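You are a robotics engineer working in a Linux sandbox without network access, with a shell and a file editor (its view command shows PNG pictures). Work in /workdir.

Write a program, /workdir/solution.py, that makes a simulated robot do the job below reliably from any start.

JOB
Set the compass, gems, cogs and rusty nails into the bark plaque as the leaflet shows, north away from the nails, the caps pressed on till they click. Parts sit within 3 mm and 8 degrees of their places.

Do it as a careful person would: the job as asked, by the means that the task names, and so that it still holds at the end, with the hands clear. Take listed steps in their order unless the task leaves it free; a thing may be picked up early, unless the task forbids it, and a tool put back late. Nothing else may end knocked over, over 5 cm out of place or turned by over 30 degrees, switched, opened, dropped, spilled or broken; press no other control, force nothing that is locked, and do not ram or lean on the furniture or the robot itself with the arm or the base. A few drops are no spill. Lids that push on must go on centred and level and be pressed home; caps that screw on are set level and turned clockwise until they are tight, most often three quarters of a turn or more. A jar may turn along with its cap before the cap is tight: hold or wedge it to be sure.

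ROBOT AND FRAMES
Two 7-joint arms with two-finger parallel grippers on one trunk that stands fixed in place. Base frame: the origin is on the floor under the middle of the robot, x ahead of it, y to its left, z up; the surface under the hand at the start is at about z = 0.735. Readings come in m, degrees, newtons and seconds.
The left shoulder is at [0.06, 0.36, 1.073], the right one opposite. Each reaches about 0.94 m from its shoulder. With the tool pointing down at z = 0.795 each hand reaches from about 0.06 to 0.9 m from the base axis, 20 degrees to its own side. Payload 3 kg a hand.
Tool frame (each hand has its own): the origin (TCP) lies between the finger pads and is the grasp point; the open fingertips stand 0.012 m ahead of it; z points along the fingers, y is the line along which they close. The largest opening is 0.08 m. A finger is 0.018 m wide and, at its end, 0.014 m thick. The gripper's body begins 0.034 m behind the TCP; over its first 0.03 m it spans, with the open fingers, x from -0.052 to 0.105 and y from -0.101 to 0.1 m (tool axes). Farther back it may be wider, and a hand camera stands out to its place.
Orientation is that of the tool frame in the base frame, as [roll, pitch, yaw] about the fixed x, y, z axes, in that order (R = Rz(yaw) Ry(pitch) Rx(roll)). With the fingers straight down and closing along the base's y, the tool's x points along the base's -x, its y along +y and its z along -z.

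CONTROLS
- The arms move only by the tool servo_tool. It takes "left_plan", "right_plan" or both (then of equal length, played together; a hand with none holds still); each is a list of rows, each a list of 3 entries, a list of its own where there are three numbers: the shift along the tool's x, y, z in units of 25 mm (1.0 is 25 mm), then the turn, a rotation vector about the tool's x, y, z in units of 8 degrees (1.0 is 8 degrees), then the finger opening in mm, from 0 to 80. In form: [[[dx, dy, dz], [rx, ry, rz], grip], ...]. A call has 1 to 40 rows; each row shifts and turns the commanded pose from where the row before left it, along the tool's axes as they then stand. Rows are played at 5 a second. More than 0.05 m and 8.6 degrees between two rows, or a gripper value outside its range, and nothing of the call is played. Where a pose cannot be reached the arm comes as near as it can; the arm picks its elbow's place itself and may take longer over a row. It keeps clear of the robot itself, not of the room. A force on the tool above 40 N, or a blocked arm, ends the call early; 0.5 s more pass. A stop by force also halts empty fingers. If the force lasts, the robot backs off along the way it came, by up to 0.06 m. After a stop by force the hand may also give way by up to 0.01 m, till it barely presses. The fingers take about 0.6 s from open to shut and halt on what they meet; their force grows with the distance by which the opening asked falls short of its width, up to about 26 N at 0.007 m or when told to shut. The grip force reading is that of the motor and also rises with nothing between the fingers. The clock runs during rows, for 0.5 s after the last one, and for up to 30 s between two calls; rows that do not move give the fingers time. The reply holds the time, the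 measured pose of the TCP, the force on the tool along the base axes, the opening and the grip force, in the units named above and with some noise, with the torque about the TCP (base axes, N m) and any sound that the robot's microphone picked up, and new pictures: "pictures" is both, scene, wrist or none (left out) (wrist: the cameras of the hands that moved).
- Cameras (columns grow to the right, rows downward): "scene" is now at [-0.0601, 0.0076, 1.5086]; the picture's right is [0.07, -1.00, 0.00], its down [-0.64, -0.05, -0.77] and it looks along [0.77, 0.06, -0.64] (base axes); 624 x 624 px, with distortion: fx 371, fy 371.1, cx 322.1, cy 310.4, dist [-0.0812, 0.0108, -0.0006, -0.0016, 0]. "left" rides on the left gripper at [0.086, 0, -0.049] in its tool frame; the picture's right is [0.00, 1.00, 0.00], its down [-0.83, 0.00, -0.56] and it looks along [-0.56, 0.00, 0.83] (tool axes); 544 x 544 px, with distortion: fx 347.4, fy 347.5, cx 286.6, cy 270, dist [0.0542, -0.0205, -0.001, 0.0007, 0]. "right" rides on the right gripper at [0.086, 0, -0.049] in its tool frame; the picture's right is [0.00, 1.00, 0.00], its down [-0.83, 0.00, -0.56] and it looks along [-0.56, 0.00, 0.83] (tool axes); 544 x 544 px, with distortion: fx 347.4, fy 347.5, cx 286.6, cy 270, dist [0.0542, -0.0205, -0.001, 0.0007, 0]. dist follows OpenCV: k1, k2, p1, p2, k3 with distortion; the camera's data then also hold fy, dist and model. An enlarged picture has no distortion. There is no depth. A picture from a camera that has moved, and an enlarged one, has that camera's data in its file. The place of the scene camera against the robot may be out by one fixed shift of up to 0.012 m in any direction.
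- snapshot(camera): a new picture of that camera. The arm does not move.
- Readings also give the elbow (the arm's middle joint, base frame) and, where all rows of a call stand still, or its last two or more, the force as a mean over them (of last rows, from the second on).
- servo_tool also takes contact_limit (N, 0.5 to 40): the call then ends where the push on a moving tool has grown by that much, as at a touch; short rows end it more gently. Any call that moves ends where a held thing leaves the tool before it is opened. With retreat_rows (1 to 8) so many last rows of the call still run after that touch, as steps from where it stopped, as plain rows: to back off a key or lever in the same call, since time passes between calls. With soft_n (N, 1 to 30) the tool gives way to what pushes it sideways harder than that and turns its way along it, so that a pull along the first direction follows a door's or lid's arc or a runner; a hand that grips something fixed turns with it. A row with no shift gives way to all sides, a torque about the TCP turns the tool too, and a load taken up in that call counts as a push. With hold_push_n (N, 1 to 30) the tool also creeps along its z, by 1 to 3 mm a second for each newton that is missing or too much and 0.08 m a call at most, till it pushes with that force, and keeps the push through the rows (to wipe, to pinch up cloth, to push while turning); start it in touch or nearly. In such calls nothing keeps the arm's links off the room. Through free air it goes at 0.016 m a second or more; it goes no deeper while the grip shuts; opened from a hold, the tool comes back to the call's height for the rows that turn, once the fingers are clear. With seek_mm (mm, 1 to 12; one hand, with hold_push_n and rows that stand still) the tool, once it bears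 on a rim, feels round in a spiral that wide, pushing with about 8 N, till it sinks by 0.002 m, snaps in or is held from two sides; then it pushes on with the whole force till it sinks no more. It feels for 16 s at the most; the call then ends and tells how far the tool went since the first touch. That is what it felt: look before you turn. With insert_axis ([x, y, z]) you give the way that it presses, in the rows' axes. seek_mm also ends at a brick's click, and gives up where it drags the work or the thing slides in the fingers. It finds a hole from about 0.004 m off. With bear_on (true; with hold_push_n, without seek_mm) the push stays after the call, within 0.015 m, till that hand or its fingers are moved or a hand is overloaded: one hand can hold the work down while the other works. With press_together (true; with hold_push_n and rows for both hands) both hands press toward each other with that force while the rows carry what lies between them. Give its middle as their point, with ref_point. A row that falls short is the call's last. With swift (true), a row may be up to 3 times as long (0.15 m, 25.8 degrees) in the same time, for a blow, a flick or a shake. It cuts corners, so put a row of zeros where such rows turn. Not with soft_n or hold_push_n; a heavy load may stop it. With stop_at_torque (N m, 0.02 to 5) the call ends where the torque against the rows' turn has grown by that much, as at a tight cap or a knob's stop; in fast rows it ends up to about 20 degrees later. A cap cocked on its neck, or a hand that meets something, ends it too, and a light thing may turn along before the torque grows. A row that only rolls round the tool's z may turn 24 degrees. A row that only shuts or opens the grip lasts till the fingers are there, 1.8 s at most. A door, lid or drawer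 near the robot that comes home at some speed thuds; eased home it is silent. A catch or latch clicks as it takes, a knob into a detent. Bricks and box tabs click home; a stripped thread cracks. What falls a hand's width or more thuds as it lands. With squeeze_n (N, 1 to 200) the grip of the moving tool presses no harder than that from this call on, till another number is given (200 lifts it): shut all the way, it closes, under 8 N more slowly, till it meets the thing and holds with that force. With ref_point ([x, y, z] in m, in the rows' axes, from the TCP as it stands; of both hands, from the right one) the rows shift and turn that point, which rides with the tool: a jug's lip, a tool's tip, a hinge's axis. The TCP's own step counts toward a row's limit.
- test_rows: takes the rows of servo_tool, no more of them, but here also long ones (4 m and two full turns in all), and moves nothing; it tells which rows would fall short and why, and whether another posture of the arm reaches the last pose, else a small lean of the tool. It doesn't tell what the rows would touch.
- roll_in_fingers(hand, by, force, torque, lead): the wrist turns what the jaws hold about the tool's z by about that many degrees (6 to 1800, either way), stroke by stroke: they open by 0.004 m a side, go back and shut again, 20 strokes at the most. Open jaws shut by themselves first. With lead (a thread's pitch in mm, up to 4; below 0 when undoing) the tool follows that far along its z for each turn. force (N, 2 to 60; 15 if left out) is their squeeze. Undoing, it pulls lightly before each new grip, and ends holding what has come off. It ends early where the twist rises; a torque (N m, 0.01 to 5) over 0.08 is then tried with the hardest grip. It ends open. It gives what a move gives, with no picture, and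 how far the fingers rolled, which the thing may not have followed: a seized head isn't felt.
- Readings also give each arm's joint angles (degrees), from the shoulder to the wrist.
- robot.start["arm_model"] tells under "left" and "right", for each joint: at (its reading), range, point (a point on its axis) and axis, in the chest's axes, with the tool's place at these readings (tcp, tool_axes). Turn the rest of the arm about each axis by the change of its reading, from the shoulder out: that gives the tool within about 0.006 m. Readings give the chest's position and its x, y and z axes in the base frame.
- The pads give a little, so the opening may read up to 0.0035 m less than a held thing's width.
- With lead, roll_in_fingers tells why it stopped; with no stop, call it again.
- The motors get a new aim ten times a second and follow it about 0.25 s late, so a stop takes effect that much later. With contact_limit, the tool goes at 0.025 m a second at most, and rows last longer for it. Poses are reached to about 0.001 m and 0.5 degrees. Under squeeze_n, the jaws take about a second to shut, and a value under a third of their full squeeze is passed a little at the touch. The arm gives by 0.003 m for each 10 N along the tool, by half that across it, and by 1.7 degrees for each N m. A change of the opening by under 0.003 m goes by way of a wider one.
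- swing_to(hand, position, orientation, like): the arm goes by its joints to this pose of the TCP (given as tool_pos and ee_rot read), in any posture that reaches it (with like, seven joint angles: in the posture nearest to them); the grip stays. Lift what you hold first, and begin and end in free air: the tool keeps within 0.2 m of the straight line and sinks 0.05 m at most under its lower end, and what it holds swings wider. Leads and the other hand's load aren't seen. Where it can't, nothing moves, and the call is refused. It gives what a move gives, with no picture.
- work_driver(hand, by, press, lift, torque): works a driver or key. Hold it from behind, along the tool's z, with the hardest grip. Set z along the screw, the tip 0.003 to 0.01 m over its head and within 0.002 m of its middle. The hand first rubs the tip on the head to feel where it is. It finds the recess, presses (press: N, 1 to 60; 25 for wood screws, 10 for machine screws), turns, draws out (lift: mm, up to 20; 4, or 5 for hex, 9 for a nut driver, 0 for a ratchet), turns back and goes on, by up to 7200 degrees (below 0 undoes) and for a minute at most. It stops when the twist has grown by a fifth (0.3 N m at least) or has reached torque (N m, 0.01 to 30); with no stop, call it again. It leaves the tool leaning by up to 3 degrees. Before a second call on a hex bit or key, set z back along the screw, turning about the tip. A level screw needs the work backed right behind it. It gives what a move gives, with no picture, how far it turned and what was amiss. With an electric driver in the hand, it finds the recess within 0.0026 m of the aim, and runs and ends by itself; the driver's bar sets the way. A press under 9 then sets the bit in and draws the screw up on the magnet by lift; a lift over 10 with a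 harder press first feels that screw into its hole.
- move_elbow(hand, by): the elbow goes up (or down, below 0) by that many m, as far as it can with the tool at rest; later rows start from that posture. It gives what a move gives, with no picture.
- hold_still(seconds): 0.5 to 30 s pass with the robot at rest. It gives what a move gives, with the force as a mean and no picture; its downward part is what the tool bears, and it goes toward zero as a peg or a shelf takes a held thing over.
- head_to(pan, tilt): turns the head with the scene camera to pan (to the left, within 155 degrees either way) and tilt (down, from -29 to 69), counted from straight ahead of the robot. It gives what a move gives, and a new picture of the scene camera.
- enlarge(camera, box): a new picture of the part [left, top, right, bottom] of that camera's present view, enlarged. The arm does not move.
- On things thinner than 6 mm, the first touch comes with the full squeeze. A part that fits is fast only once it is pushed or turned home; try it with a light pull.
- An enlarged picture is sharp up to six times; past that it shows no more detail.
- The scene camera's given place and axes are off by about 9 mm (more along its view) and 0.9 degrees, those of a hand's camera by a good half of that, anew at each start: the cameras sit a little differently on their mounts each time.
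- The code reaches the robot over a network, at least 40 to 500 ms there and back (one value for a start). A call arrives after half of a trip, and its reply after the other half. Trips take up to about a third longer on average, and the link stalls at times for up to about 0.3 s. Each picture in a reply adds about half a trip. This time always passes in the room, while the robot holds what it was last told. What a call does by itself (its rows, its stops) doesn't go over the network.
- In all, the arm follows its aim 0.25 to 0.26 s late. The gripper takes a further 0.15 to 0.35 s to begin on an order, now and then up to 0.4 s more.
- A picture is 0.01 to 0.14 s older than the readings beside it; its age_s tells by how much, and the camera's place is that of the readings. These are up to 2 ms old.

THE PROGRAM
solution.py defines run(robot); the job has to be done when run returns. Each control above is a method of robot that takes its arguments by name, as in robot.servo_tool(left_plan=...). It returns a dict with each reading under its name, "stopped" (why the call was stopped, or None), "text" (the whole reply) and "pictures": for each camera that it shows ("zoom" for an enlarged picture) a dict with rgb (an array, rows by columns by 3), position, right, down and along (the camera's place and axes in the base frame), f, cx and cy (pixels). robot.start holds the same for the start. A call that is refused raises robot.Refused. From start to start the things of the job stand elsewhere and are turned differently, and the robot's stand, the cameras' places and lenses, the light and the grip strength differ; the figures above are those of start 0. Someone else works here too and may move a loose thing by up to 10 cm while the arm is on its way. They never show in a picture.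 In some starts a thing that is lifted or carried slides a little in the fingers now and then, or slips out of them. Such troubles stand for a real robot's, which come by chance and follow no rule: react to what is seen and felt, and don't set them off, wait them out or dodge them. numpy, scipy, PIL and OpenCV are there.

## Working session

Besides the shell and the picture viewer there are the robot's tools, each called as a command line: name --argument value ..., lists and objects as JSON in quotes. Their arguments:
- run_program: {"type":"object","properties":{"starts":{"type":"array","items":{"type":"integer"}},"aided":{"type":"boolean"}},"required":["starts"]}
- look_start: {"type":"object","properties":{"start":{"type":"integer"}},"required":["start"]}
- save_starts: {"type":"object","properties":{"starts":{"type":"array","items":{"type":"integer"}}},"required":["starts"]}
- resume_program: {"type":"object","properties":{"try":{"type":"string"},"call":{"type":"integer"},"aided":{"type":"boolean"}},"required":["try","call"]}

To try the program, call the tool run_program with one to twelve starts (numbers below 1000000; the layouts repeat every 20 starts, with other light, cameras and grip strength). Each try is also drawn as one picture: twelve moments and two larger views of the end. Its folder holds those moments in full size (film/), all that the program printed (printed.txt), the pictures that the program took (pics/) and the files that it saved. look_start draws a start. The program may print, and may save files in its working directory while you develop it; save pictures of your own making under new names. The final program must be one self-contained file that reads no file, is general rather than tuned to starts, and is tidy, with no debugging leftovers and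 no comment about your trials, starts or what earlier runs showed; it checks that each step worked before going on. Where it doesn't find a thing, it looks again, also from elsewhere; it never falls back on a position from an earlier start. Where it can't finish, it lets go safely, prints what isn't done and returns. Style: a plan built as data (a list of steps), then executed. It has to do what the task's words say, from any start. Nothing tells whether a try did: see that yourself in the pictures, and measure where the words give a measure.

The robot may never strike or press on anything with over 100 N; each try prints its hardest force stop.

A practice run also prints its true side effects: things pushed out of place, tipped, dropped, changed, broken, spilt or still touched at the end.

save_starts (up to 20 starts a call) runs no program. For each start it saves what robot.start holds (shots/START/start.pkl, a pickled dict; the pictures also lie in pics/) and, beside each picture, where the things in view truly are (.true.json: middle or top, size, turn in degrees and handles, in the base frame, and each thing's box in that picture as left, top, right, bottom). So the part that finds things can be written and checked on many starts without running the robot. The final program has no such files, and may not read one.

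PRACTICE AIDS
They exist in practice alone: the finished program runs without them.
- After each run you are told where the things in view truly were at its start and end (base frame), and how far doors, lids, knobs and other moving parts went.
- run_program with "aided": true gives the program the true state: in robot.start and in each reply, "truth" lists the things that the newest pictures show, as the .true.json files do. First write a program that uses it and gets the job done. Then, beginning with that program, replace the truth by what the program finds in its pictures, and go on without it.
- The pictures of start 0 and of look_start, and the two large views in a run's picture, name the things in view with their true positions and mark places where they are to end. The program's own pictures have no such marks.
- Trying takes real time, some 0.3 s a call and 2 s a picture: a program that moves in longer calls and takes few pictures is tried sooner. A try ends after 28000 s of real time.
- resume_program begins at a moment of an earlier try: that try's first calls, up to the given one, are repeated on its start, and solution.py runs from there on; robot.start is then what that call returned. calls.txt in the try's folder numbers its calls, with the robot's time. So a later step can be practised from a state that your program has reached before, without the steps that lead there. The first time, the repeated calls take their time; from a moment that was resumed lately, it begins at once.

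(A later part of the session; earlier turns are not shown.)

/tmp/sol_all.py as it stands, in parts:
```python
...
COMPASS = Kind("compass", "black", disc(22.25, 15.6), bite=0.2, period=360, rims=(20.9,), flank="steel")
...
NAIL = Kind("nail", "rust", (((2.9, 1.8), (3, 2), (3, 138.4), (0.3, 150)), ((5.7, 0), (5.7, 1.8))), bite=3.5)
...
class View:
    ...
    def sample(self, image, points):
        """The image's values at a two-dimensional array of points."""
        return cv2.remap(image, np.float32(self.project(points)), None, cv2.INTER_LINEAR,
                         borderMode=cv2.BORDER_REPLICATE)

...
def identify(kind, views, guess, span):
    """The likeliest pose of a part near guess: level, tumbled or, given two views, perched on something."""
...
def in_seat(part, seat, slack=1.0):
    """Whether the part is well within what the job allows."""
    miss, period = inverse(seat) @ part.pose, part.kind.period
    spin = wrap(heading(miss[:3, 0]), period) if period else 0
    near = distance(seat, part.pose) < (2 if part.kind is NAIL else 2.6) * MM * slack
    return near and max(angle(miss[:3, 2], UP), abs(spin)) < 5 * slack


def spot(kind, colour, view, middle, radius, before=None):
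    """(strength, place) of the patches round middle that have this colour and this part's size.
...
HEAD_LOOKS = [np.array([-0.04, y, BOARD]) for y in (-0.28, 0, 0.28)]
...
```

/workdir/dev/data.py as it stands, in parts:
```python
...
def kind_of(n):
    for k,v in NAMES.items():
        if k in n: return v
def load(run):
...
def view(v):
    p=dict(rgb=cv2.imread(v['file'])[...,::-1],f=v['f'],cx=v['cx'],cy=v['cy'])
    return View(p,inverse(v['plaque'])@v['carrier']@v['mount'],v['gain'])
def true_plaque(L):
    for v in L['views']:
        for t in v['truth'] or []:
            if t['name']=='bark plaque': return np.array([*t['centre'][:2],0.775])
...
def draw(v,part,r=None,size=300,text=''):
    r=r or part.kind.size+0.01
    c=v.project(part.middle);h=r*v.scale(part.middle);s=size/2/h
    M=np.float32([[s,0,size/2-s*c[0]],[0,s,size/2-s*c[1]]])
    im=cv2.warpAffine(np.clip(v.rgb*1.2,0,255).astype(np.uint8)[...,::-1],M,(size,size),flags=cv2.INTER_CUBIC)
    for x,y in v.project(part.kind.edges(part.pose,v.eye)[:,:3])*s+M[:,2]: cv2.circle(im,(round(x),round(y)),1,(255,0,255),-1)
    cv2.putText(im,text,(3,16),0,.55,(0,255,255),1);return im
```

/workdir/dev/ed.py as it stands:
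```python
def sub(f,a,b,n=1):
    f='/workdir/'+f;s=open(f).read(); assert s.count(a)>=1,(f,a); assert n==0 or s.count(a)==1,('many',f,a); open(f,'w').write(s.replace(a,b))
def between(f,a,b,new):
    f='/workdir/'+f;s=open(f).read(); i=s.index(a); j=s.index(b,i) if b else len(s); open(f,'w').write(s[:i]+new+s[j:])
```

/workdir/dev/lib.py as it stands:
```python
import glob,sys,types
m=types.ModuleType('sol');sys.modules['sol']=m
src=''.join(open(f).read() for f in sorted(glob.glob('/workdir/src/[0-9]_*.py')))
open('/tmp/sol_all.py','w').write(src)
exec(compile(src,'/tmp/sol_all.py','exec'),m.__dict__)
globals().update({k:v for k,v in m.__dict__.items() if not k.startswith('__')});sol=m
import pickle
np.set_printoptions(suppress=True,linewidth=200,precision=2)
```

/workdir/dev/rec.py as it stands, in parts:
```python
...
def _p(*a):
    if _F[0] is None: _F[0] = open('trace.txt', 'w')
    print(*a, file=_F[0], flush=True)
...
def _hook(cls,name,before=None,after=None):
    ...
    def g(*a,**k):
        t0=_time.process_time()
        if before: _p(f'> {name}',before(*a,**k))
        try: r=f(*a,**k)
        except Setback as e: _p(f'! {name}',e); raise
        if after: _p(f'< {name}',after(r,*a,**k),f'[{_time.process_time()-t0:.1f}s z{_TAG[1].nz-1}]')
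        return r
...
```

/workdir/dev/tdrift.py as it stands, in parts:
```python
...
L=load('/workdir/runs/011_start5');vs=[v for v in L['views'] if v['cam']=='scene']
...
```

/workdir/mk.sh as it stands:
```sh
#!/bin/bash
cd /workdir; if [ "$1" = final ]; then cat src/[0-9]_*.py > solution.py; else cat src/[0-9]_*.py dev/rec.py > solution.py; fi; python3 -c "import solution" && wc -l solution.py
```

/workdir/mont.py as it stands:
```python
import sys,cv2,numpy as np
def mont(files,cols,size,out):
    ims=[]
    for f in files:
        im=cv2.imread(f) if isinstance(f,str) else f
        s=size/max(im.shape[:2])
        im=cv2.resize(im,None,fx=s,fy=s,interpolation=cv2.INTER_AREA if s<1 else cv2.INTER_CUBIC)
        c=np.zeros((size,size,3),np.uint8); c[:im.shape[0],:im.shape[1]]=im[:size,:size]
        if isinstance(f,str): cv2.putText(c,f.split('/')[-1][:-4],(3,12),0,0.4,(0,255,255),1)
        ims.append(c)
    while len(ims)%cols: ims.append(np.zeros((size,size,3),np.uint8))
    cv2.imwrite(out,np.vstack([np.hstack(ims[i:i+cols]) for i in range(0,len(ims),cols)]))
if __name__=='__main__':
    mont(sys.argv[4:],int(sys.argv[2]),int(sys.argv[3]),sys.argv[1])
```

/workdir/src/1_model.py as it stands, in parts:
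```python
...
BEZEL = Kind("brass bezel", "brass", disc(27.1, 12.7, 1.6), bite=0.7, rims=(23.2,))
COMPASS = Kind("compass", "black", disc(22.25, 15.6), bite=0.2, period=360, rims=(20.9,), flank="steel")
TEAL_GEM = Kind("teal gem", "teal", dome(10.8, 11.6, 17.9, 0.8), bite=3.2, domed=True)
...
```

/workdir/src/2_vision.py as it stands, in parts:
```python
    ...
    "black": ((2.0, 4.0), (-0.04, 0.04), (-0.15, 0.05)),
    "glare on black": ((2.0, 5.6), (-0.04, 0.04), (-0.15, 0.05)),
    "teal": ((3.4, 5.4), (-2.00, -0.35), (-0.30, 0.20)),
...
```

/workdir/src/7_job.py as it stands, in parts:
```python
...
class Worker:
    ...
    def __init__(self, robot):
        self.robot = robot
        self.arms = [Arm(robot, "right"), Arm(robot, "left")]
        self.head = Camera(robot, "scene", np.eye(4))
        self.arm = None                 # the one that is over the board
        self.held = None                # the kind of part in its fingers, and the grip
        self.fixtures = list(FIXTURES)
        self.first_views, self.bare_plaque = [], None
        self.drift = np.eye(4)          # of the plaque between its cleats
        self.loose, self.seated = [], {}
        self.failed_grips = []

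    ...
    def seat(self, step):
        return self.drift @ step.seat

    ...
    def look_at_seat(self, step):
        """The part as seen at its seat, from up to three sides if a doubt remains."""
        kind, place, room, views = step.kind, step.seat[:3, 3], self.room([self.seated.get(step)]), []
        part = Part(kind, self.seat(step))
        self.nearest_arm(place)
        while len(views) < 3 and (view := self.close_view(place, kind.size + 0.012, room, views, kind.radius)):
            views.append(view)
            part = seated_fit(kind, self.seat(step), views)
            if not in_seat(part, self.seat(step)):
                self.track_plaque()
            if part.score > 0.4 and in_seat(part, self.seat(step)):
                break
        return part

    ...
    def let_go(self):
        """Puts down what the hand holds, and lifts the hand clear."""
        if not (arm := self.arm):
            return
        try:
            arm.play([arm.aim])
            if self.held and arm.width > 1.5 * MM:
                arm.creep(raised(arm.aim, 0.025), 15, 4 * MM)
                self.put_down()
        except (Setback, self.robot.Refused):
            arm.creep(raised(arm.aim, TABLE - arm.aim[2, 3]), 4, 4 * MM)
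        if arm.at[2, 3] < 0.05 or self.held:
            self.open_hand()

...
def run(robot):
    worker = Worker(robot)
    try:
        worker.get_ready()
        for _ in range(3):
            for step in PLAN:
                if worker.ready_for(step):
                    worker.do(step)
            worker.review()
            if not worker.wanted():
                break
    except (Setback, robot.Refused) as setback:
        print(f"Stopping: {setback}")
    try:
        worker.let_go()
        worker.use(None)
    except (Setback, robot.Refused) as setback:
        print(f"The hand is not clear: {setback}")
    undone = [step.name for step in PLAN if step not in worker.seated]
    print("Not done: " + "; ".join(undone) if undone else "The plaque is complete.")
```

```bash
cd /workdir/dev; cat > t46.py <<'E'
from data import *
r='/workdir/runs/026_start46';L=load(r);tp=true_plaque(L)
V={v['i']:v for v in L['views']}
ims=[]
P=[]
for i,pl in zip((2,3,4),HEAD_LOOKS):
    v=view(V[i])
    for c in ('black','steel'):
        P+=[(s,p,c,v) for s,p in spot(COMPASS,c,v,pl,.25)]
for s,p,c,v in sorted(P,key=lambda p:-p[0])[:12]:
    f=identify(COMPASS,[v],p,.0135);print(round(s,2),p*1000,c,f.middle*1000,round(f.tilt),round(f.score,2));ims.append(draw(v,f,None,230,'%.2f'%f.score))
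v=view(V[2]);print(v.sample(v.tones,np.array([[[.165,-.26,-.02],[.165,-.27,-.02],[.165,-.245,-.02],[.165,-.31,-.02]]])))
f=identify(COMPASS,[v],np.array([.165,-.26,-.02]),.0135);print(f.middle,f.tilt,f.score);ims=ims[:11]+[draw(v,f,None,230,'%.2f'%f.score)]
while len(ims)<12: ims.append(ims[0]*0)
cv2.imwrite('/workdir/z.png',np.vstack([np.hstack(ims[:6]),np.hstack(ims[6:])]))
E
python3 t46.py
```

```text
0.57 [ 176.5 -201.5  -14.2] steel [ 177.32 -184.19  -18.02] 51 0.48
0.54 [188.5 104.  -14.2] steel [207.25 112.12 -17.51] 94 0.6
0.45 [ 188.5 -108.5  -14.2] steel [ 187.51 -111.32    1.11] 87 0.5
0.4 [ 188.5 -103.   -14.2] steel [187.65 -90.05   0.89] 89 0.57
0.4 [ -45.5 -377.   -14.2] steel [ -27.6  -385.98  -16.51] 66 0.59
0.39 [ 188.5 -190.   -14.2] steel [ 207.8  -190.26  -16.62] 77 0.54
0.33 [188.5   6.5 -14.2] steel [208.49  -5.35 -17.56] 91 0.61
0.33 [175.  207.5 -14.2] steel [161.74 210.41   0.39] 95 0.45
0.31 [-177.5  -31.   -14.2] steel [-169.43  -39.05  -17.41] 55 0.52
0.3 [175.  210.  -14.2] steel [173.41 204.33   0.55] 95 0.45
0.28 [-179.    15.5  -14.2] steel [-182.46   28.7     0.82] 54 0.51
0.26 [-146.  -378.5  -14.2] steel [-137.23 -371.55    1.66] 79 0.41
[[[ 4.58 -0.   -0.1 ]
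  [ 4.39  0.01 -0.13]
  [ 4.58 -0.   -0.12]
  [ 4.98  0.   -0.15]]]
[ 0.16 -0.26 -0.02] 39.73035640573489 0.859785441421933
```

View /workdir/z.png

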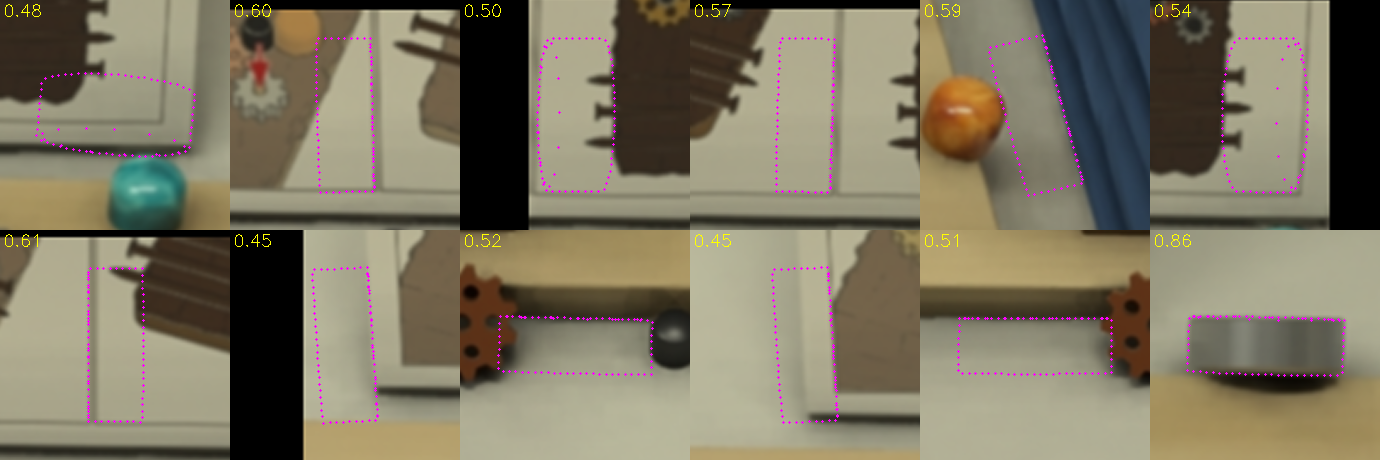

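```bash
cd /workdir/dev; python3 - <<'E'
from ed import *
sub('src/1_model.py','flank="steel"','flank="dark grey"')
sub('src/2_vision.py','''    "glare on black"''','''    "dark grey": ((2.0, 4.65), (-0.04, 0.04), (-0.15, 0.05)),
    "glare on black"''')
E
sed -i "s/'steel'/'dark grey'/" t46.py; python3 t46.py; ls -d ../runs/*start6 ../runs/*start26
```

```text
0.43 [ 158.5 -258.5  -14.2] dark grey [ 164.67 -259.11  -20.04] 40 0.87
0.37 [ -47.  -375.5  -14.2] dark grey [ -33.71 -385.89  -16.51] 66 0.59
0.33 [ 169.  -200.   -14.2] dark grey [ 156.38 -180.13   -0.04] 50 0.5
0.28 [ 116.5 -137.   -14.2] dark grey [ 105.12 -144.92    1.33] 63 0.38
0.27 [ 116.5 -137.5  -14.2] dark grey [ 104.78 -144.65    1.46] 63 0.39
0.26 [ 160.  -187.   -14.2] dark grey [ 172.86 -175.91  -18.73] 41 0.56
0.26 [-170.   -67.   -14.2] dark grey [-174.28  -52.03   -2.01] 42 0.45
0.24 [-171.5  -25.   -14.2] dark grey [-169.55  -39.08  -17.3 ] 54 0.52
0.23 [133.  400.5 -14.2] dark grey [122.25 406.5  -16.99] 59 0.36
0.2 [-173.    11.   -14.2] dark grey [-184.64    0.86    1.36] 60 0.34
0.2 [-140.   409.5  -14.2] dark grey [-146.19  422.9   -17.25] 56 0.44
0.19 [-140.  -408.5  -14.2] dark grey [-140.67 -425.57  -17.01] 52 0.5
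[[[ 4.58 -0.   -0.1 ]
  [ 4.39  0.01 -0.13]
  [ 4.58 -0.   -0.12]
  [ 4.98  0.   -0.15]]]
[ 0.16 -0.26 -0.02] 39.73035640573489 0.859785441421933
../runs/009_start6
../runs/012_start6ls: cannot access '../runs/*start26': No such file or directory
```

```bash
cd /workdir/runs; for r in 026_start33 026_start44; do echo == $r; grep -v '^   \.' $r/trace.txt | awk '/nail into/{f=1} f' | grep -E 'attempt|choose|held_fit|seated_fit nail|drift' | sed -E 's/ +/ /g; s/\[[0-9.]+s z[0-9]+\]//' | cut -c1-135; done
```

```text
== 026_start33
> attempt ======== nail into the middle groove #0 t=503.4 call=373
< choose left [-19.8 200.1 1.7 -90.1 -0.2 -0. ] style (-90.0, 0.0, 0.0) open 14 direct=True 
< held_fit nail [-20.6 200.1 40. ] T0 yaw-90 s0.72 | err [ 0.4 0.1 -0. ] T3 yaw-90.0 moved [-0. -0.4 -0.1] 0.2deg 
< plaque_drift [ 1. -0.8] -0.05 
< held_fit nail [-69.2 -2.3 26.1] T0 yaw-90 s0.65 | err [-0.2 -0.3 0.1] T3 yaw-90.0 moved [-0.1 -0. -0.1] 0.2deg 
< seated_fit nail [-70.3 -5.2 0.1] T0 yaw-90 s0.75 | err [-0.3 0.8 0.1] T0 yaw-90.0 off [-0.3 -1.4 0.1] ok=True 
> attempt ======== nail into the north groove #0 t=539.4 call=402
< choose left [ 28.5 200. 1.8 90. 0.2 0. ] style (90.0, 0.0, 0.0) open 14 direct=True 
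< held_fit nail [ 29.4 199.9 39.8] T0 yaw-90 s0.62 | err [ 1.4 -0.1 -0.2] T0 yaw-90.0 moved [ 0.1 -0.4 0. ] 0.2deg 
< plaque_drift [ 0.9 -0.8] -0.06 
< held_fit nail [-48.9 3.4 32. ] T0 yaw90 s0.54 | err [0.1 0.4 0. ] T0 yaw90.0 moved [ 0.1 0. -0. ] 0.1deg 
< seated_fit nail [-49. 1.1 -0. ] T1 yaw90 s0.69 | err [ 0. -0.9 -0. ] T0 yaw90.0 off [ 0.1 -1.1 -0. ] ok=True 
> attempt ======== nail into the south groove #0 t=580.2 call=432
< choose left [ 76.4 199.8 2.9 90. 0. -0. ] style (90.0, 1.2, 0.0) open 14 direct=True 
< held_fit nail [ 77.7 198.2 38.8] T0 yaw-90 s0.61 | err [ 0.7 -0.8 -0.2] T1 yaw-90.0 moved [ 0.1 -0.4 -0. ] 0.2deg 
< plaque_drift [ 0.9 -0.8] -0.06 
! attempt the left arm stopped in row 10 (left hand): the held thing left the tool; the commanded pose is now the measured one
> attempt ======== nail into the south groove #1 t=616.1 call=461
< choose left [ 58.3 179. 6.2 71.5 -1.6 -0. ] style (90.0, 1.2, 0.0) open 14 direct=True 
< held_fit nail [ 58.8 177.2 42.2] T2 yaw-108 s0.64 | err [ 0.8 -0.8 -0.8] T2 yaw-108.0 moved [ 0.1 -0.4 -0. ] 0.0deg 
< plaque_drift [ 0.9 -0.8] -0.07 
< held_fit nail [-91.7 2.8 31.7] T0 yaw90 s0.63 | err [-0.7 -0.2 0.7] T1 yaw90.0 moved [ 0.1 -0.1 0.1] 0.8deg 
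< seated_fit nail [-90.9 1.1 -0. ] T2 yaw90 s0.68 | err [ 1.1 -0.9 -0. ] T0 yaw90.0 off [ 0.2 -1.2 -0. ] ok=True 
< plaque_drift [ 0.8 -0.8] -0.05 
< seated_fit nail [-70.3 -6.2 -0. ] T1 yaw-89 s0.62 | err [-0.3 -0.2 -0. ] T0 yaw-90.0 off [-0.2 -2.4 -0. ] ok=False 
< seated_fit nail [-70.7 -5.8 0.2] T0 yaw-90 s0.73 | err [-0.7 0.2 0.2] T0 yaw-90.0 off [-0.6 -2. 0.2] ok=False 
< plaque_drift None 
< seated_fit nail [-70.7 -5.6 0.1] T0 yaw-90 s0.73 | err [-0.7 0.4 0.1] T0 yaw-90.0 off [-0.5 -1.9 0.1] ok=True 
< seated_fit nail [-49.3 2. 0. ] T1 yaw91 s0.67 | err [-0.3 0. 0. ] T0 yaw90.0 off [-0.2 -0.3 0. ] ok=True 
< seated_fit nail [-91.5 1.9 0. ] T1 yaw91 s0.67 | err [ 0.5 -0.1 0. ] T0 yaw90.0 off [-0.3 -0.4 0. ] ok=True 
== 026_start44
> attempt ======== nail into the middle groove #0 t=739.5 call=493
< choose left [-20. 199.9 1.5 -89.9 0.2 -0. ] style (-90.0, 0.0, 0.0) open 14 direct=True 
< held_fit nail [-17.4 201.2 37.5] T0 yaw-90 s0.77 | err [-0.4 0.2 0.5] T1 yaw-90.0 moved [ 0.2 -0.2 -0. ] 0.3deg 
< plaque_drift [-0.3 0.6] -0.34 
< held_fit nail [-73.5 -2.9 27.7] T0 yaw-90 s0.72 | err [-0.5 0.1 -0.3] T1 yaw-90.0 moved [ 0.1 -0.1 -0.1] 0.2deg 
< seated_fit nail [-71.1 -2.8 0.1] T0 yaw-90 s0.78 | err [-0.1 0.2 0.1] T0 yaw-90.0 off [ 0.2 -0.8 0.1] ok=True 
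> attempt ======== nail into the north groove #0 t=776.4 call=523
< choose left [ 28.3 200.1 2.8 90. 0. -0. ] style (90.0, 1.2, 0.0) open 14 direct=True 
! attempt the nail slipped out of the fingers
> attempt ======== nail into the north groove #1 t=809.8 call=548
< choose left [ 27.8 215. 1.8 90. 0.2 0. ] style (90.0, 0.0, -15.0) open 14 direct=True 
< held_fit nail [ 28.6 200. 39.1] T0 yaw-90 s0.65 | err [ 0.6 -0. 0.1] T1 yaw-90.0 moved [ 0.1 -0.4 0. ] 0.3deg 
< plaque_drift [-0.3 0.6] -0.35 
< held_fit nail [-49.6 4.6 33.2] T0 yaw90 s0.68 | err [-0.6 0.6 0.2] T1 yaw90.0 moved [ 0.1 0. -0.1] 0.1deg 
< seated_fit nail [-50.3 5.2 0.1] T1 yaw90 s0.69 | err [-0.3 2.2 0.1] T0 yaw90.0 off [-0. 1.3 0.1] ok=True 
> attempt ======== nail into the south groove #0 t=857.8 call=578
< choose left [ 76.2 200. 1.6 90. 0.1 -0. ] style (90.0, 0.0, 0.0) open 14 direct=True 
< held_fit nail [ 77.9 199.9 36.8] T0 yaw-90 s0.66 | err [ 0.9 0.9 -0.2] T1 yaw-90.0 moved [ 0.2 -0.3 0.1] 0.2deg 
< plaque_drift [-0.3 0.6] -0.35 
< held_fit nail [-91.3 4.8 30.8] T1 yaw90 s0.72 | err [-0.3 -0.2 -0.2] T1 yaw90.0 moved [0.1 0.1 0.1] 0.9deg 
< seated_fit nail [-92.3 6.9 0.1] T1 yaw90 s0.70 | err [-0.3 0.9 0.1] T0 yaw90.0 off [-0. 2.7 0.1] ok=False 
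< plaque_drift [-0.3 0.6] -0.34 
< seated_fit nail [-92.2 5.4 -0.5] T0 yaw90 s0.68 | err [-0.2 -0.6 -0.5] T0 yaw90.0 off [ 0. 1.3 -0.5] ok=True 
< plaque_drift [-0.2 0.5] -0.35 
< seated_fit nail [-71.2 -3.2 0. ] T1 yaw-89 s0.62 | err [-0.2 -0.2 0. ] T0 yaw-90.0 off [-0. -1.2 0. ] ok=True 
< seated_fit nail [-50.9 3.1 -0. ] T1 yaw90 s0.68 | err [-0.9 0.1 -0. ] T0 yaw90.0 off [-0.7 -0.7 -0. ] ok=True 
< seated_fit nail [-92.3 5.1 0. ] T0 yaw91 s0.61 | err [-0.3 -0.9 0. ] T0 yaw90.0 off [-0.1 1. 0. ] ok=True 
```

```bash
cd /workdir/dev; cat > tend.py <<'E'
from data import *
for r in sorted(r for a in sys.argv[1:] for r in glob.glob('/workdir/runs/'+a)):
    try: L=load(r)
    except Exception: continue
    vs=[v for v in L['views'] if v['cam']=='scene' and v['truth'] and 'review' in v['by']]
    if not vs: continue
    T=vs[-1]['truth'];P=next(t for t in T if t['name']=='bark plaque')
    o=[]
    for t in T:
        if kind_of(t['name']) is NAIL and 'centre' in t and 'rack' not in t['name']:
            c=(np.array(t['centre'])-P['centre'])*1000
            if abs(c[1])<20: o.append((round(c[0]),round(c[1]*np.sign(t.get('yaw',t.get('turn')))-3,1)))
    print(r.split('/')[-1],P.get('yaw',P.get('turn')),[float(b) for a,b in sorted(o)],end=' | ')
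E
python3 tend.py '01[2-9]_*' '02*'
```

```text
Traceback (most recent call last):
  File "/workdir/dev/tend.py", line 7, in <module>
    T=vs[-1]['truth'];P=next(t for t in T if t['name']=='bark plaque')
                        ~~~~^^^^^^^^^^^^^^^^^^^^^^^^^^^^^^^^^^^^^^^^^^
StopIteration
```

```bash
cd /workdir/dev; python3 - <<'E'
from data import *
L=load('/workdir/runs/026_start44')
for v in L['views'][-4:]: print(v['cam'],v['by'],[t['name'] for t in v['truth']])
print(L['views'][-1]['truth'][:2])
E
```

```text
left ['do', 'g', 'attempt', 'look_at_seat', 'view'] ['brass bezel', 'large compass', 'teal resin gem', 'orange resin gem', 'large brass cog', 'medium copper cog', 'small steel cog', 'long rusty nail', 'long rusty nail', 'long rusty nail', 'black dome cap', 'black dome cap', 'black dome cap', 'bark plaque', 'plaque work board', 'plaque leaflet']
scene ['attempt', 'look_at_seat', 'track_plaque', 'plaque_view', 'view'] ['brass bezel', 'large compass', 'teal resin gem', 'orange resin gem', 'large brass cog', 'medium copper cog', 'small steel cog', 'long rusty nail', 'long rusty nail', 'long rusty nail', 'black dome cap', 'black dome cap', 'black dome cap', 'bark plaque', 'plaque work board', 'plaque leaflet']
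left ['do', 'g', 'attempt', 'look_at_seat', 'view'] ['brass bezel', 'large compass', 'teal resin gem', 'orange resin gem', 'large brass cog', 'medium copper cog', 'small steel cog', 'long rusty nail', 'long rusty nail', 'long rusty nail', 'black dome cap', 'black dome cap', 'black dome cap', 'bark plaque', 'plaque work board', 'plaque leaflet']
scene ['g', 'review', 'track_plaque', 'plaque_view', 'view'] ['brass bezel', 'large compass', 'teal resin gem', 'orange resin gem', 'large brass cog', 'medium copper cog', 'small steel cog', 'long rusty nail', 'long rusty nail', 'long rusty nail', 'black dome cap', 'black dome cap', 'black dome cap', 'blue work t-shirt', 'washing basket', 'folded blue t-shirt']
[{'name': 'brass bezel', 'centre': [0.744, 0.064, 0.776], 'size': [0.054, 0.054, 0.013], 'yaw': 173.0, 'tilt': 0, 'foot_top_z': [0.77, 0.783]}, {'name': 'large compass', 'centre': [0.745, 0.064, 0.784], 'size': [0.045, 0.045, 0.016], 'yaw': -92.0, 'tilt': 0, 'foot_top_z': [0.776, 0.792]}]
```

```bash
cd /workdir/dev; sed -i "s/if v\['cam'\]=='scene' and v\['truth'\] and 'review' in v\['by'\]\]/if v['truth'] and any(t['name']=='bark plaque' for t in v['truth'])]/" tend.py; python3 tend.py '01[2-9]_*' '02*'
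```

```text
012_start0 -90.0 [-0.0, -1.0, -0.0] | 012_start1 -89.0 [-3.0, 1.0, -2.0] | 012_start4 -90.0 [-1.0, 0.0, -2.0] | 012_start6 -90.0 [1.0, 1.0, 0.0] | 012_start7 -90.0 [-1.0, 0.0, 0.0] | 012_start9 -90.0 [-1.0, -1.0, 0.0] | 015_start4 -90.0 [] | 016_start4 -90.0 [] | 017_start0 -90.0 [2.0, -2.0, -0.0] | 018_start0 -91.0 [9.0, -2.0, 2.0] | 019_start0 -90.0 [-1.0, -0.0, 1.0] | 020_start21 -90.0 [1.0, -1.0, 0.0] | 020_start22 -90.0 [-1.0, 1.0, -1.0] | 020_start32 -90.0 [] | 020_start35 -90.0 [0.0, -1.0, 1.0] | 020_start36 -90.0 [-1.0, 1.0, -1.0] | 020_start37 -90.0 [] | 021_start23 -90.0 [0.0, 1.0, 0.0] | 021_start28 -90.0 [1.0, -0.0, 1.0] | 021_start30 -89.0 [-1.0, -0.0, -1.0] | 021_start31 -90.0 [0.0, 0.0, 1.0] | 021_start32 -90.0 [-0.0, -1.0, -0.0] | 021_start37 -90.0 [-2.0, 1.0, -1.0] | 024_start20 -90.0 [-1.0, 0.0, 1.0] | 024_start24 -90.0 [0.0, 0.0, 0.0] | 024_start33 -90.0 [] | 024_start34 -90.0 [0.0, -1.0, -1.0] | 024_start38 -90.0 [0.0, 0.0, 0.0] | 024_start39 -90.0 [-2.0, 0.0, -1.0] | 026_start33 -90.0 [0.0, 2.0, 0.0] | 026_start41 -90.0 [1.0, -1.0, 1.0] | 026_start44 -90.0 [2.0, 1.0, -1.0] | 026_start46 -90.0 [-0.0, 0.0, -0.0] | 026_start47 -90.0 [-1.0, -1.0, 0.0] | 026_start49 -90.0 [0.0, -1.0, 0.0] | 
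```

```bash
cd /workdir/dev; python3 - <<'E'
from ed import *
sub('src/7_job.py','if part.score > 0.4 and in_seat(part, self.seat(step)):\n                break','if part.score > 0.4 and in_seat(part, self.seat(step), 0.3 + 0.3 * len(views)):\n                break')
sub('src/7_job.py','''        self.robot = robot
''','''        self.robot = robot
        self.troubles = Setback, robot.Refused, ValueError, IndexError, cv2.error   # a fit may break down too
''')
sub('src/7_job.py','except (Setback, self.robot.Refused)','except self.troubles',0)
sub('src/7_job.py','except (Setback, robot.Refused)','except worker.troubles',0)
sub('dev/rec.py',"except Setback as e: _p(f'! {name}',e); raise","except Exception as e: _p(f'! {name}',e if isinstance(e,Setback) else _tb.format_exc()); raise")
E
cat anom.py; cd ..; ./mk.sh
```

```text
import sys,glob,re
import numpy as np
def vec(s): return np.array(s.split(),float)
for r in sorted(glob.glob(f'/workdir/runs/{sys.argv[1]}')):
    L=open(r+'/trace.txt').read().split('\n');print('==',r.split('/')[-1],L[-2]);head=None
    for l in L:
        show=False
        if l.startswith('> attempt'):
            head=l[19:]; show='#0' not in l
            if show: print(' ',head);head=None
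            continue
        if l.startswith('! attempt') or 'passed its limit' in l or 'Traceback' in l or 'fall short' in l or 'blocked' in l: show=True
        if l.startswith('< choose') and ('False' in l or 'NONE' in l or float(re.search(r'\[([\d.]+)s',l)[1])>8): show=True
        if l.startswith(('  id','< held_fit')):
            s=float(re.search(r' s(-?\d\.\d\d)',l)[1]);e=re.search(r'err \[([^]]*)\]',l)
            show=s<.5 or e is None or np.linalg.norm(vec(e[1]))>2.3
            if m:=re.search(r'moved \[([^]]*)\] ([\d.]+)',l): show|=np.linalg.norm(vec(m[1]))>1.3 or float(m[2])>4
        if l.startswith('< seated_fit') and 'nail' not in l: show=float(re.search(r' s(-?\d\.\d\d)',l)[1])<.3 or 'False' in l
        if 'seek_mm' in l: l='   SEEK '+l[l.index(']',l.index(' q ['))+1:];show=True
        if show:
            if head: print(' ',head);head=None
            print('    ',re.sub(r' +',' ',re.sub(r' q \[[^]]*\]','',l))[:190])
1913 solution.py
```

run_program --starts '[66,69,42,43,45,55]' --aided true

```text
start 66: the program ran to its end; ended at 919 s after 594 calls; force stops 0; side effects: none; picture: runs/027_start66/film.png
truly, at the start (base frame, m): brass bezel middle [0.602, -0.094, 0.759], turned 117.0 degrees; large compass middle [0.787, -0.236, 0.755], turned -35.0 degrees; teal resin gem middle [0.76, -0.166, 0.762], turned 53.0 degrees; orange resin gem middle [0.591, -0.34, 0.762], turned 50.0 degrees; large brass cog middle [0.523, -0.252, 0.757], turned 72.0 degrees; medium copper cog middle [0.466, 0.021, 0.749], turned -23.0 degrees; small steel cog middle [0.741, -0.113, 0.757], turned -7.0 degrees; long rusty nail middle [0.602, 0.225, 0.768], turned -90.0 degrees; long rusty nail middle [0.65, 0.225, 0.768],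 turned -90.0 degrees; long rusty nail middle [0.698, 0.225, 0.768], turned -90.0 degrees; black dome cap middle [0.784, 0.119, 0.742], turned 91.0 degrees; black dome cap middle [0.753, 0.29, 0.76], turned 98.0 degrees; folded blue t-shirt middle [0.664, -0.524, 0.764], turned -89.0 degrees; bark plaque middle [0.622, 0.025, 0.772], turned -90.0 degrees; folded blue t-shirt middle [0.681, -0.519, 0.744], turned -91.0 degrees; plaque work board middle [0.627, 0.025, 0.751], turned -90.0 degrees
truly, at the end (base frame, m): brass bezel middle [0.694, 0.013, 0.776], turned 120.0 degrees; large compass middle [0.694, 0.013, 0.784], turned -88.0 degrees; teal resin gem middle [0.679, 0.063, 0.779], turned 54.0 degrees; orange resin gem middle [0.651, -0.016, 0.779], turned 50.0 degrees; large brass cog middle [0.63, 0.053, 0.779], turned -90.0 degrees; medium copper cog middle [0.621, 0.013, 0.779], turned -90.0 degrees; small steel cog middle [0.605, -0.014, 0.779], turned -9.0 degrees; long rusty nail middle [0.551, 0.022, 0.775], turned -89.0 degrees; long rusty nail middle [0.572, 0.028, 0.775], turned 91.0 degrees; long rusty nail middle [0.53, 0.027, 0.775], turned 90.0 degrees; black dome cap middle [0.605, -0.014, 0.79], turned -26.0 degrees; black dome cap middle [0.63, 0.053, 0.79], turned 99.0 degrees; blue work t-shirt middle [0.629, 0.551, 0.785], its own corners (two of the hem, then the upper outer ends) [[0.586, 0.453, 0.741], [0.605, 0.485, 0.74], [0.669, 0.455, 0.769], [0.654, 0.455, 0.743]], the middle of its top edge [0.651, 0.61, 0.818], 12% lying open; washing basket middle [0.635, 0.555, 0.777], turned 180.0 degrees; folded blue t-shirt middle [0.664, -0.524, 0.764], turned -89.0 degrees; folded blue t-shirt middle [0.681, -0.519, 0.744], turned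 -91.0 degrees
The plaque is complete.

start 69: the program ran to its end; ended at 774 s after 487 calls; force stops 0; side effects: none; picture: runs/027_start69/film.png
truly, at the start (base frame, m): brass bezel middle [0.747, -0.272, 0.759], turned -21.0 degrees; large compass middle [0.57, -0.366, 0.761], turned -149.0 degrees; teal resin gem middle [0.628, -0.379, 0.762], turned 73.0 degrees; orange resin gem middle [0.555, -0.219, 0.762], turned -112.0 degrees; large brass cog middle [0.701, -0.351, 0.757], turned -149.0 degrees; medium copper cog middle [0.651, -0.427, 0.757], turned 78.0 degrees; small steel cog middle [0.523, -0.137, 0.747], turned -89.0 degrees; long rusty nail middle [0.652, 0.125, 0.768], turned -90.0 degrees; long rusty nail middle [0.7, 0.125, 0.768], turned -90.0 degrees; long rusty nail middle [0.748, 0.125, 0.768], turned -90.0 degrees; black dome cap middle [0.734, 0.239, 0.76], turned 14.0 degrees; black dome cap middle [0.611, -0.159, 0.76], turned -69.0 degrees; black dome cap middle [0.57, 0.26, 0.76], turned -153.0 degrees; bark plaque middle [0.672, -0.075, 0.772], turned -90.0 degrees; plaque work board middle [0.677, -0.075, 0.751], turned -90.0 degrees; blue work t-shirt middle [0.679, 0.452, 0.785], its own corners (two of the hem, then the upper outer ends) [[0.636, 0.353, 0.741], [0.654, 0.385, 0.74], [0.719, 0.355, 0.769], [0.704, 0.355, 0.743]], the middle of its top edge [0.7, 0.51, 0.818], 12% lying open
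truly, at the end (base frame, m): brass bezel middle [0.744, -0.087, 0.776], turned -21.0 degrees; large compass middle [0.745, -0.087, 0.784], turned -89.0 degrees; teal resin gem middle [0.731, -0.038, 0.779], turned 73.0 degrees; orange resin gem middle [0.7, -0.116, 0.779], turned -112.0 degrees; large brass cog middle [0.681, -0.047, 0.779], turned -90.0 degrees; medium copper cog middle [0.671, -0.086, 0.779], turned -90.0 degrees; small steel cog middle [0.656, -0.113, 0.779], turned -130.0 degrees; long rusty nail middle [0.623, -0.071, 0.775], turned 90.0 degrees; long rusty nail middle [0.58, -0.073, 0.775], turned 90.0 degrees; long rusty nail middle [0.601, -0.078, 0.775], turned -90.0 degrees; black dome cap middle [0.672, -0.087, 0.79], turned -4.0 degrees; black dome cap middle [0.656, -0.114, 0.79], turned -70.0 degrees; black dome cap middle [0.681, -0.047, 0.79], turned -171.0 degrees; blue work t-shirt middle [0.679, 0.452, 0.785], its own corners (two of the hem, then the upper outer ends) [[0.636, 0.353, 0.741], [0.654, 0.385, 0.74], [0.719, 0.355, 0.769], [0.704, 0.355, 0.743]], the middle of its top edge [0.7, 0.51, 0.818], 12% lying open; washing basket middle [0.685, 0.455, 0.777], turned -180.0 degrees; folded blue t-shirt middle [0.714, -0.624, 0.764], turned -89.0 degrees
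compass into the bezel: the compass is no longer where it was
compass into the bezel: the right arm stopped in row 9 (right hand): the held thing left the tool; the commanded pose is now the measured one
The plaque is complete.

start 42: the program ran to its end; ended at 698 s after 437 calls; force stops 0; side effects: none; picture: runs/027_start42/film.png
truly, at the start (base frame, m): brass bezel middle [0.469, 0.149, 0.755], turned -125.0 degrees; large compass middle [0.442, -0.14, 0.743], turned -127.0 degrees; teal resin gem middle [0.621, -0.302, 0.762], turned -57.0 degrees; orange resin gem middle [0.673, -0.311, 0.762], turned 20.0 degrees; large brass cog middle [0.757, -0.217, 0.757], turned -32.0 degrees; medium copper cog middle [0.692, -0.21, 0.757], turned 135.0 degrees; small steel cog middle [0.493, -0.252, 0.757], turned 160.0 degrees; long rusty nail middle [0.602, 0.225, 0.768], turned -90.0 degrees; long rusty nail middle [0.65, 0.225, 0.768], turned -90.0 degrees; long rusty nail middle [0.698, 0.225, 0.768], turned -90.0 degrees; black dome cap middle [0.766, 0.227, 0.76], turned 30.0 degrees; black dome cap middle [0.543, 0.312, 0.76], turned 111.0 degrees; black dome cap middle [0.694, 0.328, 0.76], turned -97.0 degrees; bark plaque middle [0.622, 0.025, 0.772], turned -90.0 degrees; plaque work board middle [0.627, 0.025, 0.751], turned -90.0 degrees; blue work t-shirt middle [0.629, 0.552, 0.785], its own corners (two of the hem, then the upper outer ends) [[0.586, 0.453, 0.741], [0.604, 0.485, 0.74], [0.669, 0.455, 0.769], [0.654, 0.455, 0.743]], the middle of its top edge [0.65, 0.61, 0.818], 12% lying open
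truly, at the end (base frame, m): brass bezel middle [0.693, 0.013, 0.776], turned -82.0 degrees; large compass middle [0.694, 0.013, 0.784], turned -89.0 degrees; teal resin gem middle [0.68, 0.063, 0.779], turned -58.0 degrees; orange resin gem middle [0.65, -0.016, 0.779], turned 20.0 degrees; large brass cog middle [0.629, 0.054, 0.779], turned -90.0 degrees; medium copper cog middle [0.621, 0.014, 0.779], turned -90.0 degrees; small steel cog middle [0.604, -0.013, 0.779], turned 150.0 degrees; long rusty nail middle [0.572, 0.029, 0.775], turned 90.0 degrees; long rusty nail middle [0.551, 0.024, 0.775], turned -90.0 degrees; long rusty nail middle [0.529, 0.029, 0.775], turned 90.0 degrees; black dome cap middle [0.604, -0.013, 0.79], turned -24.0 degrees; black dome cap middle [0.63, 0.053, 0.79], turned 111.0 degrees; black dome cap middle [0.62, 0.014, 0.79], turned -115.0 degrees; blue work t-shirt middle [0.629, 0.552, 0.785], its own corners (two of the hem, then the upper outer ends) [[0.586, 0.453, 0.741], [0.604, 0.485, 0.74], [0.669, 0.455, 0.769], [0.654, 0.455, 0.743]], the middle of its top edge [0.65, 0.61, 0.818], 12% lying open; washing basket middle [0.635, 0.555, 0.777], turned -180.0 degrees; folded blue t-shirt middle [0.664, -0.524, 0.764], turned -89.0 degrees
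small cog onto its pin: the small cog is no longer where it was
The plaque is complete.

start 43: the program ran to its end; ended at 597 s after 416 calls; force stops 0; side effects: none; picture: runs/027_start43/film.png
truly, at the start (base frame, m): brass bezel middle [0.518, -0.3, 0.755], turned 148.0 degrees; large compass middle [0.728, -0.39, 0.761], turned -38.0 degrees; teal resin gem middle [0.588, -0.315, 0.762], turned -139.0 degrees; orange resin gem middle [0.486, -0.202, 0.744], turned 21.0 degrees; large brass cog middle [0.613, -0.21, 0.757], turned -56.0 degrees; medium copper cog middle [0.68, -0.191, 0.757], turned -52.0 degrees; small steel cog middle [0.742, -0.18, 0.757], turned -114.0 degrees; long rusty nail middle [0.652, 0.125, 0.768], turned -90.0 degrees; long rusty nail middle [0.7, 0.125, 0.768], turned -90.0 degrees; long rusty nail middle [0.748, 0.125, 0.768], turned -90.0 degrees; black dome cap middle [0.78, 0.038, 0.76], turned -124.0 degrees; black dome cap middle [0.819, 0.083, 0.76], turned 45.0 degrees; black dome cap middle [0.565, 0.218, 0.76], turned -144.0 degrees; bark plaque middle [0.672, -0.075, 0.772], turned -90.0 degrees; plaque work board middle [0.677, -0.075, 0.751], turned -90.0 degrees; blue work t-shirt middle [0.679, 0.452, 0.785], its own corners (two of the hem, then the upper outer ends) [[0.636, 0.353, 0.741], [0.654, 0.385, 0.74], [0.719, 0.355, 0.769], [0.704, 0.355, 0.743]], the middle of its top edge [0.7, 0.51, 0.818], 12% lying open
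truly, at the end (base frame, m): brass bezel middle [0.744, -0.088, 0.776], turned 130.0 degrees; large compass middle [0.744, -0.088, 0.784], turned -90.0 degrees; teal resin gem middle [0.731, -0.039, 0.779], turned -139.0 degrees; orange resin gem middle [0.7, -0.116, 0.779], turned 21.0 degrees; large brass cog middle [0.681, -0.048, 0.779], turned -90.0 degrees; medium copper cog middle [0.671, -0.087, 0.779], turned -90.0 degrees; small steel cog middle [0.655, -0.114, 0.779], turned -131.0 degrees; long rusty nail middle [0.58, -0.072, 0.775], turned 90.0 degrees; long rusty nail middle [0.622, -0.072, 0.775], turned 90.0 degrees; long rusty nail middle [0.601, -0.077, 0.775], turned -90.0 degrees; black dome cap middle [0.671, -0.087, 0.79], turned -143.0 degrees; black dome cap middle [0.681, -0.047, 0.79], turned 23.0 degrees; black dome cap middle [0.655, -0.114, 0.79], turned -155.0 degrees; blue work t-shirt middle [0.679, 0.452, 0.785], its own corners (two of the hem, then the upper outer ends) [[0.636, 0.353, 0.741], [0.654, 0.385, 0.74], [0.719, 0.355, 0.769], [0.704, 0.355, 0.743]], the middle of its top edge [0.7, 0.51, 0.818], 12% lying open; washing basket middle [0.685, 0.455, 0.777], turned -180.0 degrees; folded blue t-shirt middle [0.714, -0.624, 0.764], turned -89.0 degrees
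The plaque is complete.

start 45: the program ran to its end; ended at 712 s after 449 calls; force stops 0; side effects: none; picture: runs/027_start45/film.png
truly, at the start (base frame, m): brass bezel middle [0.584, -0.306, 0.759], turned -25.0 degrees; large compass middle [0.683, -0.171, 0.761], turned 19.0 degrees; teal resin gem middle [0.481, -0.077, 0.762], turned 95.0 degrees; orange resin gem middle [0.755, -0.17, 0.762], turned 169.0 degrees; large brass cog middle [0.48, -0.157, 0.757], turned 78.0 degrees; medium copper cog middle [0.687, -0.082, 0.757], turned -92.0 degrees; small steel cog middle [0.507, -0.274, 0.757], turned -33.0 degrees; long rusty nail middle [0.602, 0.225, 0.768], turned -90.0 degrees; long rusty nail middle [0.65, 0.225, 0.768], turned -90.0 degrees; long rusty nail middle [0.698, 0.225, 0.768], turned -90.0 degrees; black dome cap middle [0.511, 0.237, 0.76], turned 107.0 degrees; black dome cap middle [0.534, 0.349, 0.76], turned -44.0 degrees; black dome cap middle [0.439, 0.175, 0.742], turned 43.0 degrees; bark plaque middle [0.622, 0.025, 0.772], turned -90.0 degrees; plaque work board middle [0.627, 0.025, 0.751], turned -90.0 degrees; folded blue t-shirt middle [0.664, -0.524, 0.764], turned -89.0 degrees
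truly, at the end (base frame, m): brass bezel middle [0.693, 0.013, 0.776], turned -25.0 degrees; large compass middle [0.693, 0.014, 0.784], turned -90.0 degrees; teal resin gem middle [0.68, 0.061, 0.779], turned 96.0 degrees; orange resin gem middle [0.649, -0.015, 0.779], turned 169.0 degrees; large brass cog middle [0.629, 0.054, 0.779], turned -90.0 degrees; medium copper cog middle [0.62, 0.014, 0.779], turned -91.0 degrees; small steel cog middle [0.604, -0.013, 0.779], turned -50.0 degrees; long rusty nail middle [0.551, 0.023, 0.775], turned -90.0 degrees; long rusty nail middle [0.572, 0.027, 0.775], turned 90.0 degrees; long rusty nail middle [0.53, 0.03, 0.775], turned 90.0 degrees; black dome cap middle [0.604, -0.013, 0.79], turned 100.0 degrees; black dome cap middle [0.621, 0.014, 0.79], turned -62.0 degrees; black dome cap middle [0.63, 0.053, 0.79], turned 42.0 degrees; blue work t-shirt middle [0.629, 0.552, 0.785], its own corners (two of the hem, then the upper outer ends) [[0.586, 0.453, 0.741], [0.604, 0.485, 0.74], [0.669, 0.455, 0.769], [0.654, 0.455, 0.743]], the middle of its top edge [0.65, 0.61, 0.818], 12% lying open; washing basket middle [0.635, 0.555, 0.777], turned -180.0 degrees; folded blue t-shirt middle [0.664, -0.524, 0.764], turned -89.0 degrees
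cap onto the pin of the medium cog: the cap is no longer where it was
The plaque is complete.

start 55: the program ran to its end; ended at 722 s after 501 calls; force stops 0; side effects: none; picture: runs/027_start55/film.png
truly, at the start (base frame, m): brass bezel middle [0.521, 0.256, 0.756], turned 123.0 degrees; large compass middle [0.74, -0.08, 0.761], turned -159.0 degrees; teal resin gem middle [0.852, 0.13, 0.746], turned 95.0 degrees; orange resin gem middle [0.496, 0.083, 0.744], turned -84.0 degrees; large brass cog middle [0.648, -0.225, 0.757], turned 127.0 degrees; medium copper cog middle [0.588, 0.002, 0.757], turned -83.0 degrees; small steel cog middle [0.625, -0.137, 0.757], turned 111.0 degrees; long rusty nail middle [0.652, 0.325, 0.768], turned -90.0 degrees; long rusty nail middle [0.7, 0.325, 0.768], turned -90.0 degrees; long rusty nail middle [0.748, 0.325, 0.768], turned -90.0 degrees; black dome cap middle [0.497, 0.008, 0.742], turned -135.0 degrees; black dome cap middle [0.64, 0.43, 0.76], turned -105.0 degrees; black dome cap middle [0.77, 0.219, 0.76], turned -165.0 degrees; folded blue t-shirt middle [0.714, -0.424, 0.764], turned -89.0 degrees; bark plaque middle [0.672, 0.125, 0.772], turned -90.0 degrees; folded blue t-shirt middle [0.731, -0.419, 0.744], turned -91.0 degrees
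truly, at the end (base frame, m): brass bezel middle [0.743, 0.112, 0.776], turned -180.0 degrees; large compass middle [0.743, 0.113, 0.784], turned -89.0 degrees; teal resin gem middle [0.729, 0.161, 0.779], turned 79.0 degrees; orange resin gem middle [0.7, 0.083, 0.779], turned -84.0 degrees; large brass cog middle [0.679, 0.152, 0.779], turned -90.0 degrees; medium copper cog middle [0.671, 0.112, 0.779], turned -90.0 degrees; small steel cog middle [0.655, 0.085, 0.779], turned 70.0 degrees; long rusty nail middle [0.58, 0.127, 0.775], turned 90.0 degrees; long rusty nail middle [0.621, 0.127, 0.775], turned 90.0 degrees; long rusty nail middle [0.601, 0.121, 0.775], turned -90.0 degrees; black dome cap middle [0.655, 0.086, 0.79], turned -135.0 degrees; black dome cap middle [0.671, 0.113, 0.79], turned -123.0 degrees; black dome cap middle [0.679, 0.152, 0.79], turned -164.0 degrees; blue work t-shirt middle [0.679, 0.651, 0.785], its own corners (two of the hem, then the upper outer ends) [[0.636, 0.553, 0.741], [0.655, 0.585, 0.74], [0.719, 0.555, 0.769], [0.704, 0.555, 0.743]], the middle of its top edge [0.701, 0.71, 0.818], 12% lying open; folded blue t-shirt middle [0.714, -0.424, 0.764], turned -89.0 degrees; washing basket middle [0.685, 0.655, 0.777], turned 180.0 degrees
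bezel into its pocket: the brass bezel is no longer where it was
The plaque is complete.
```

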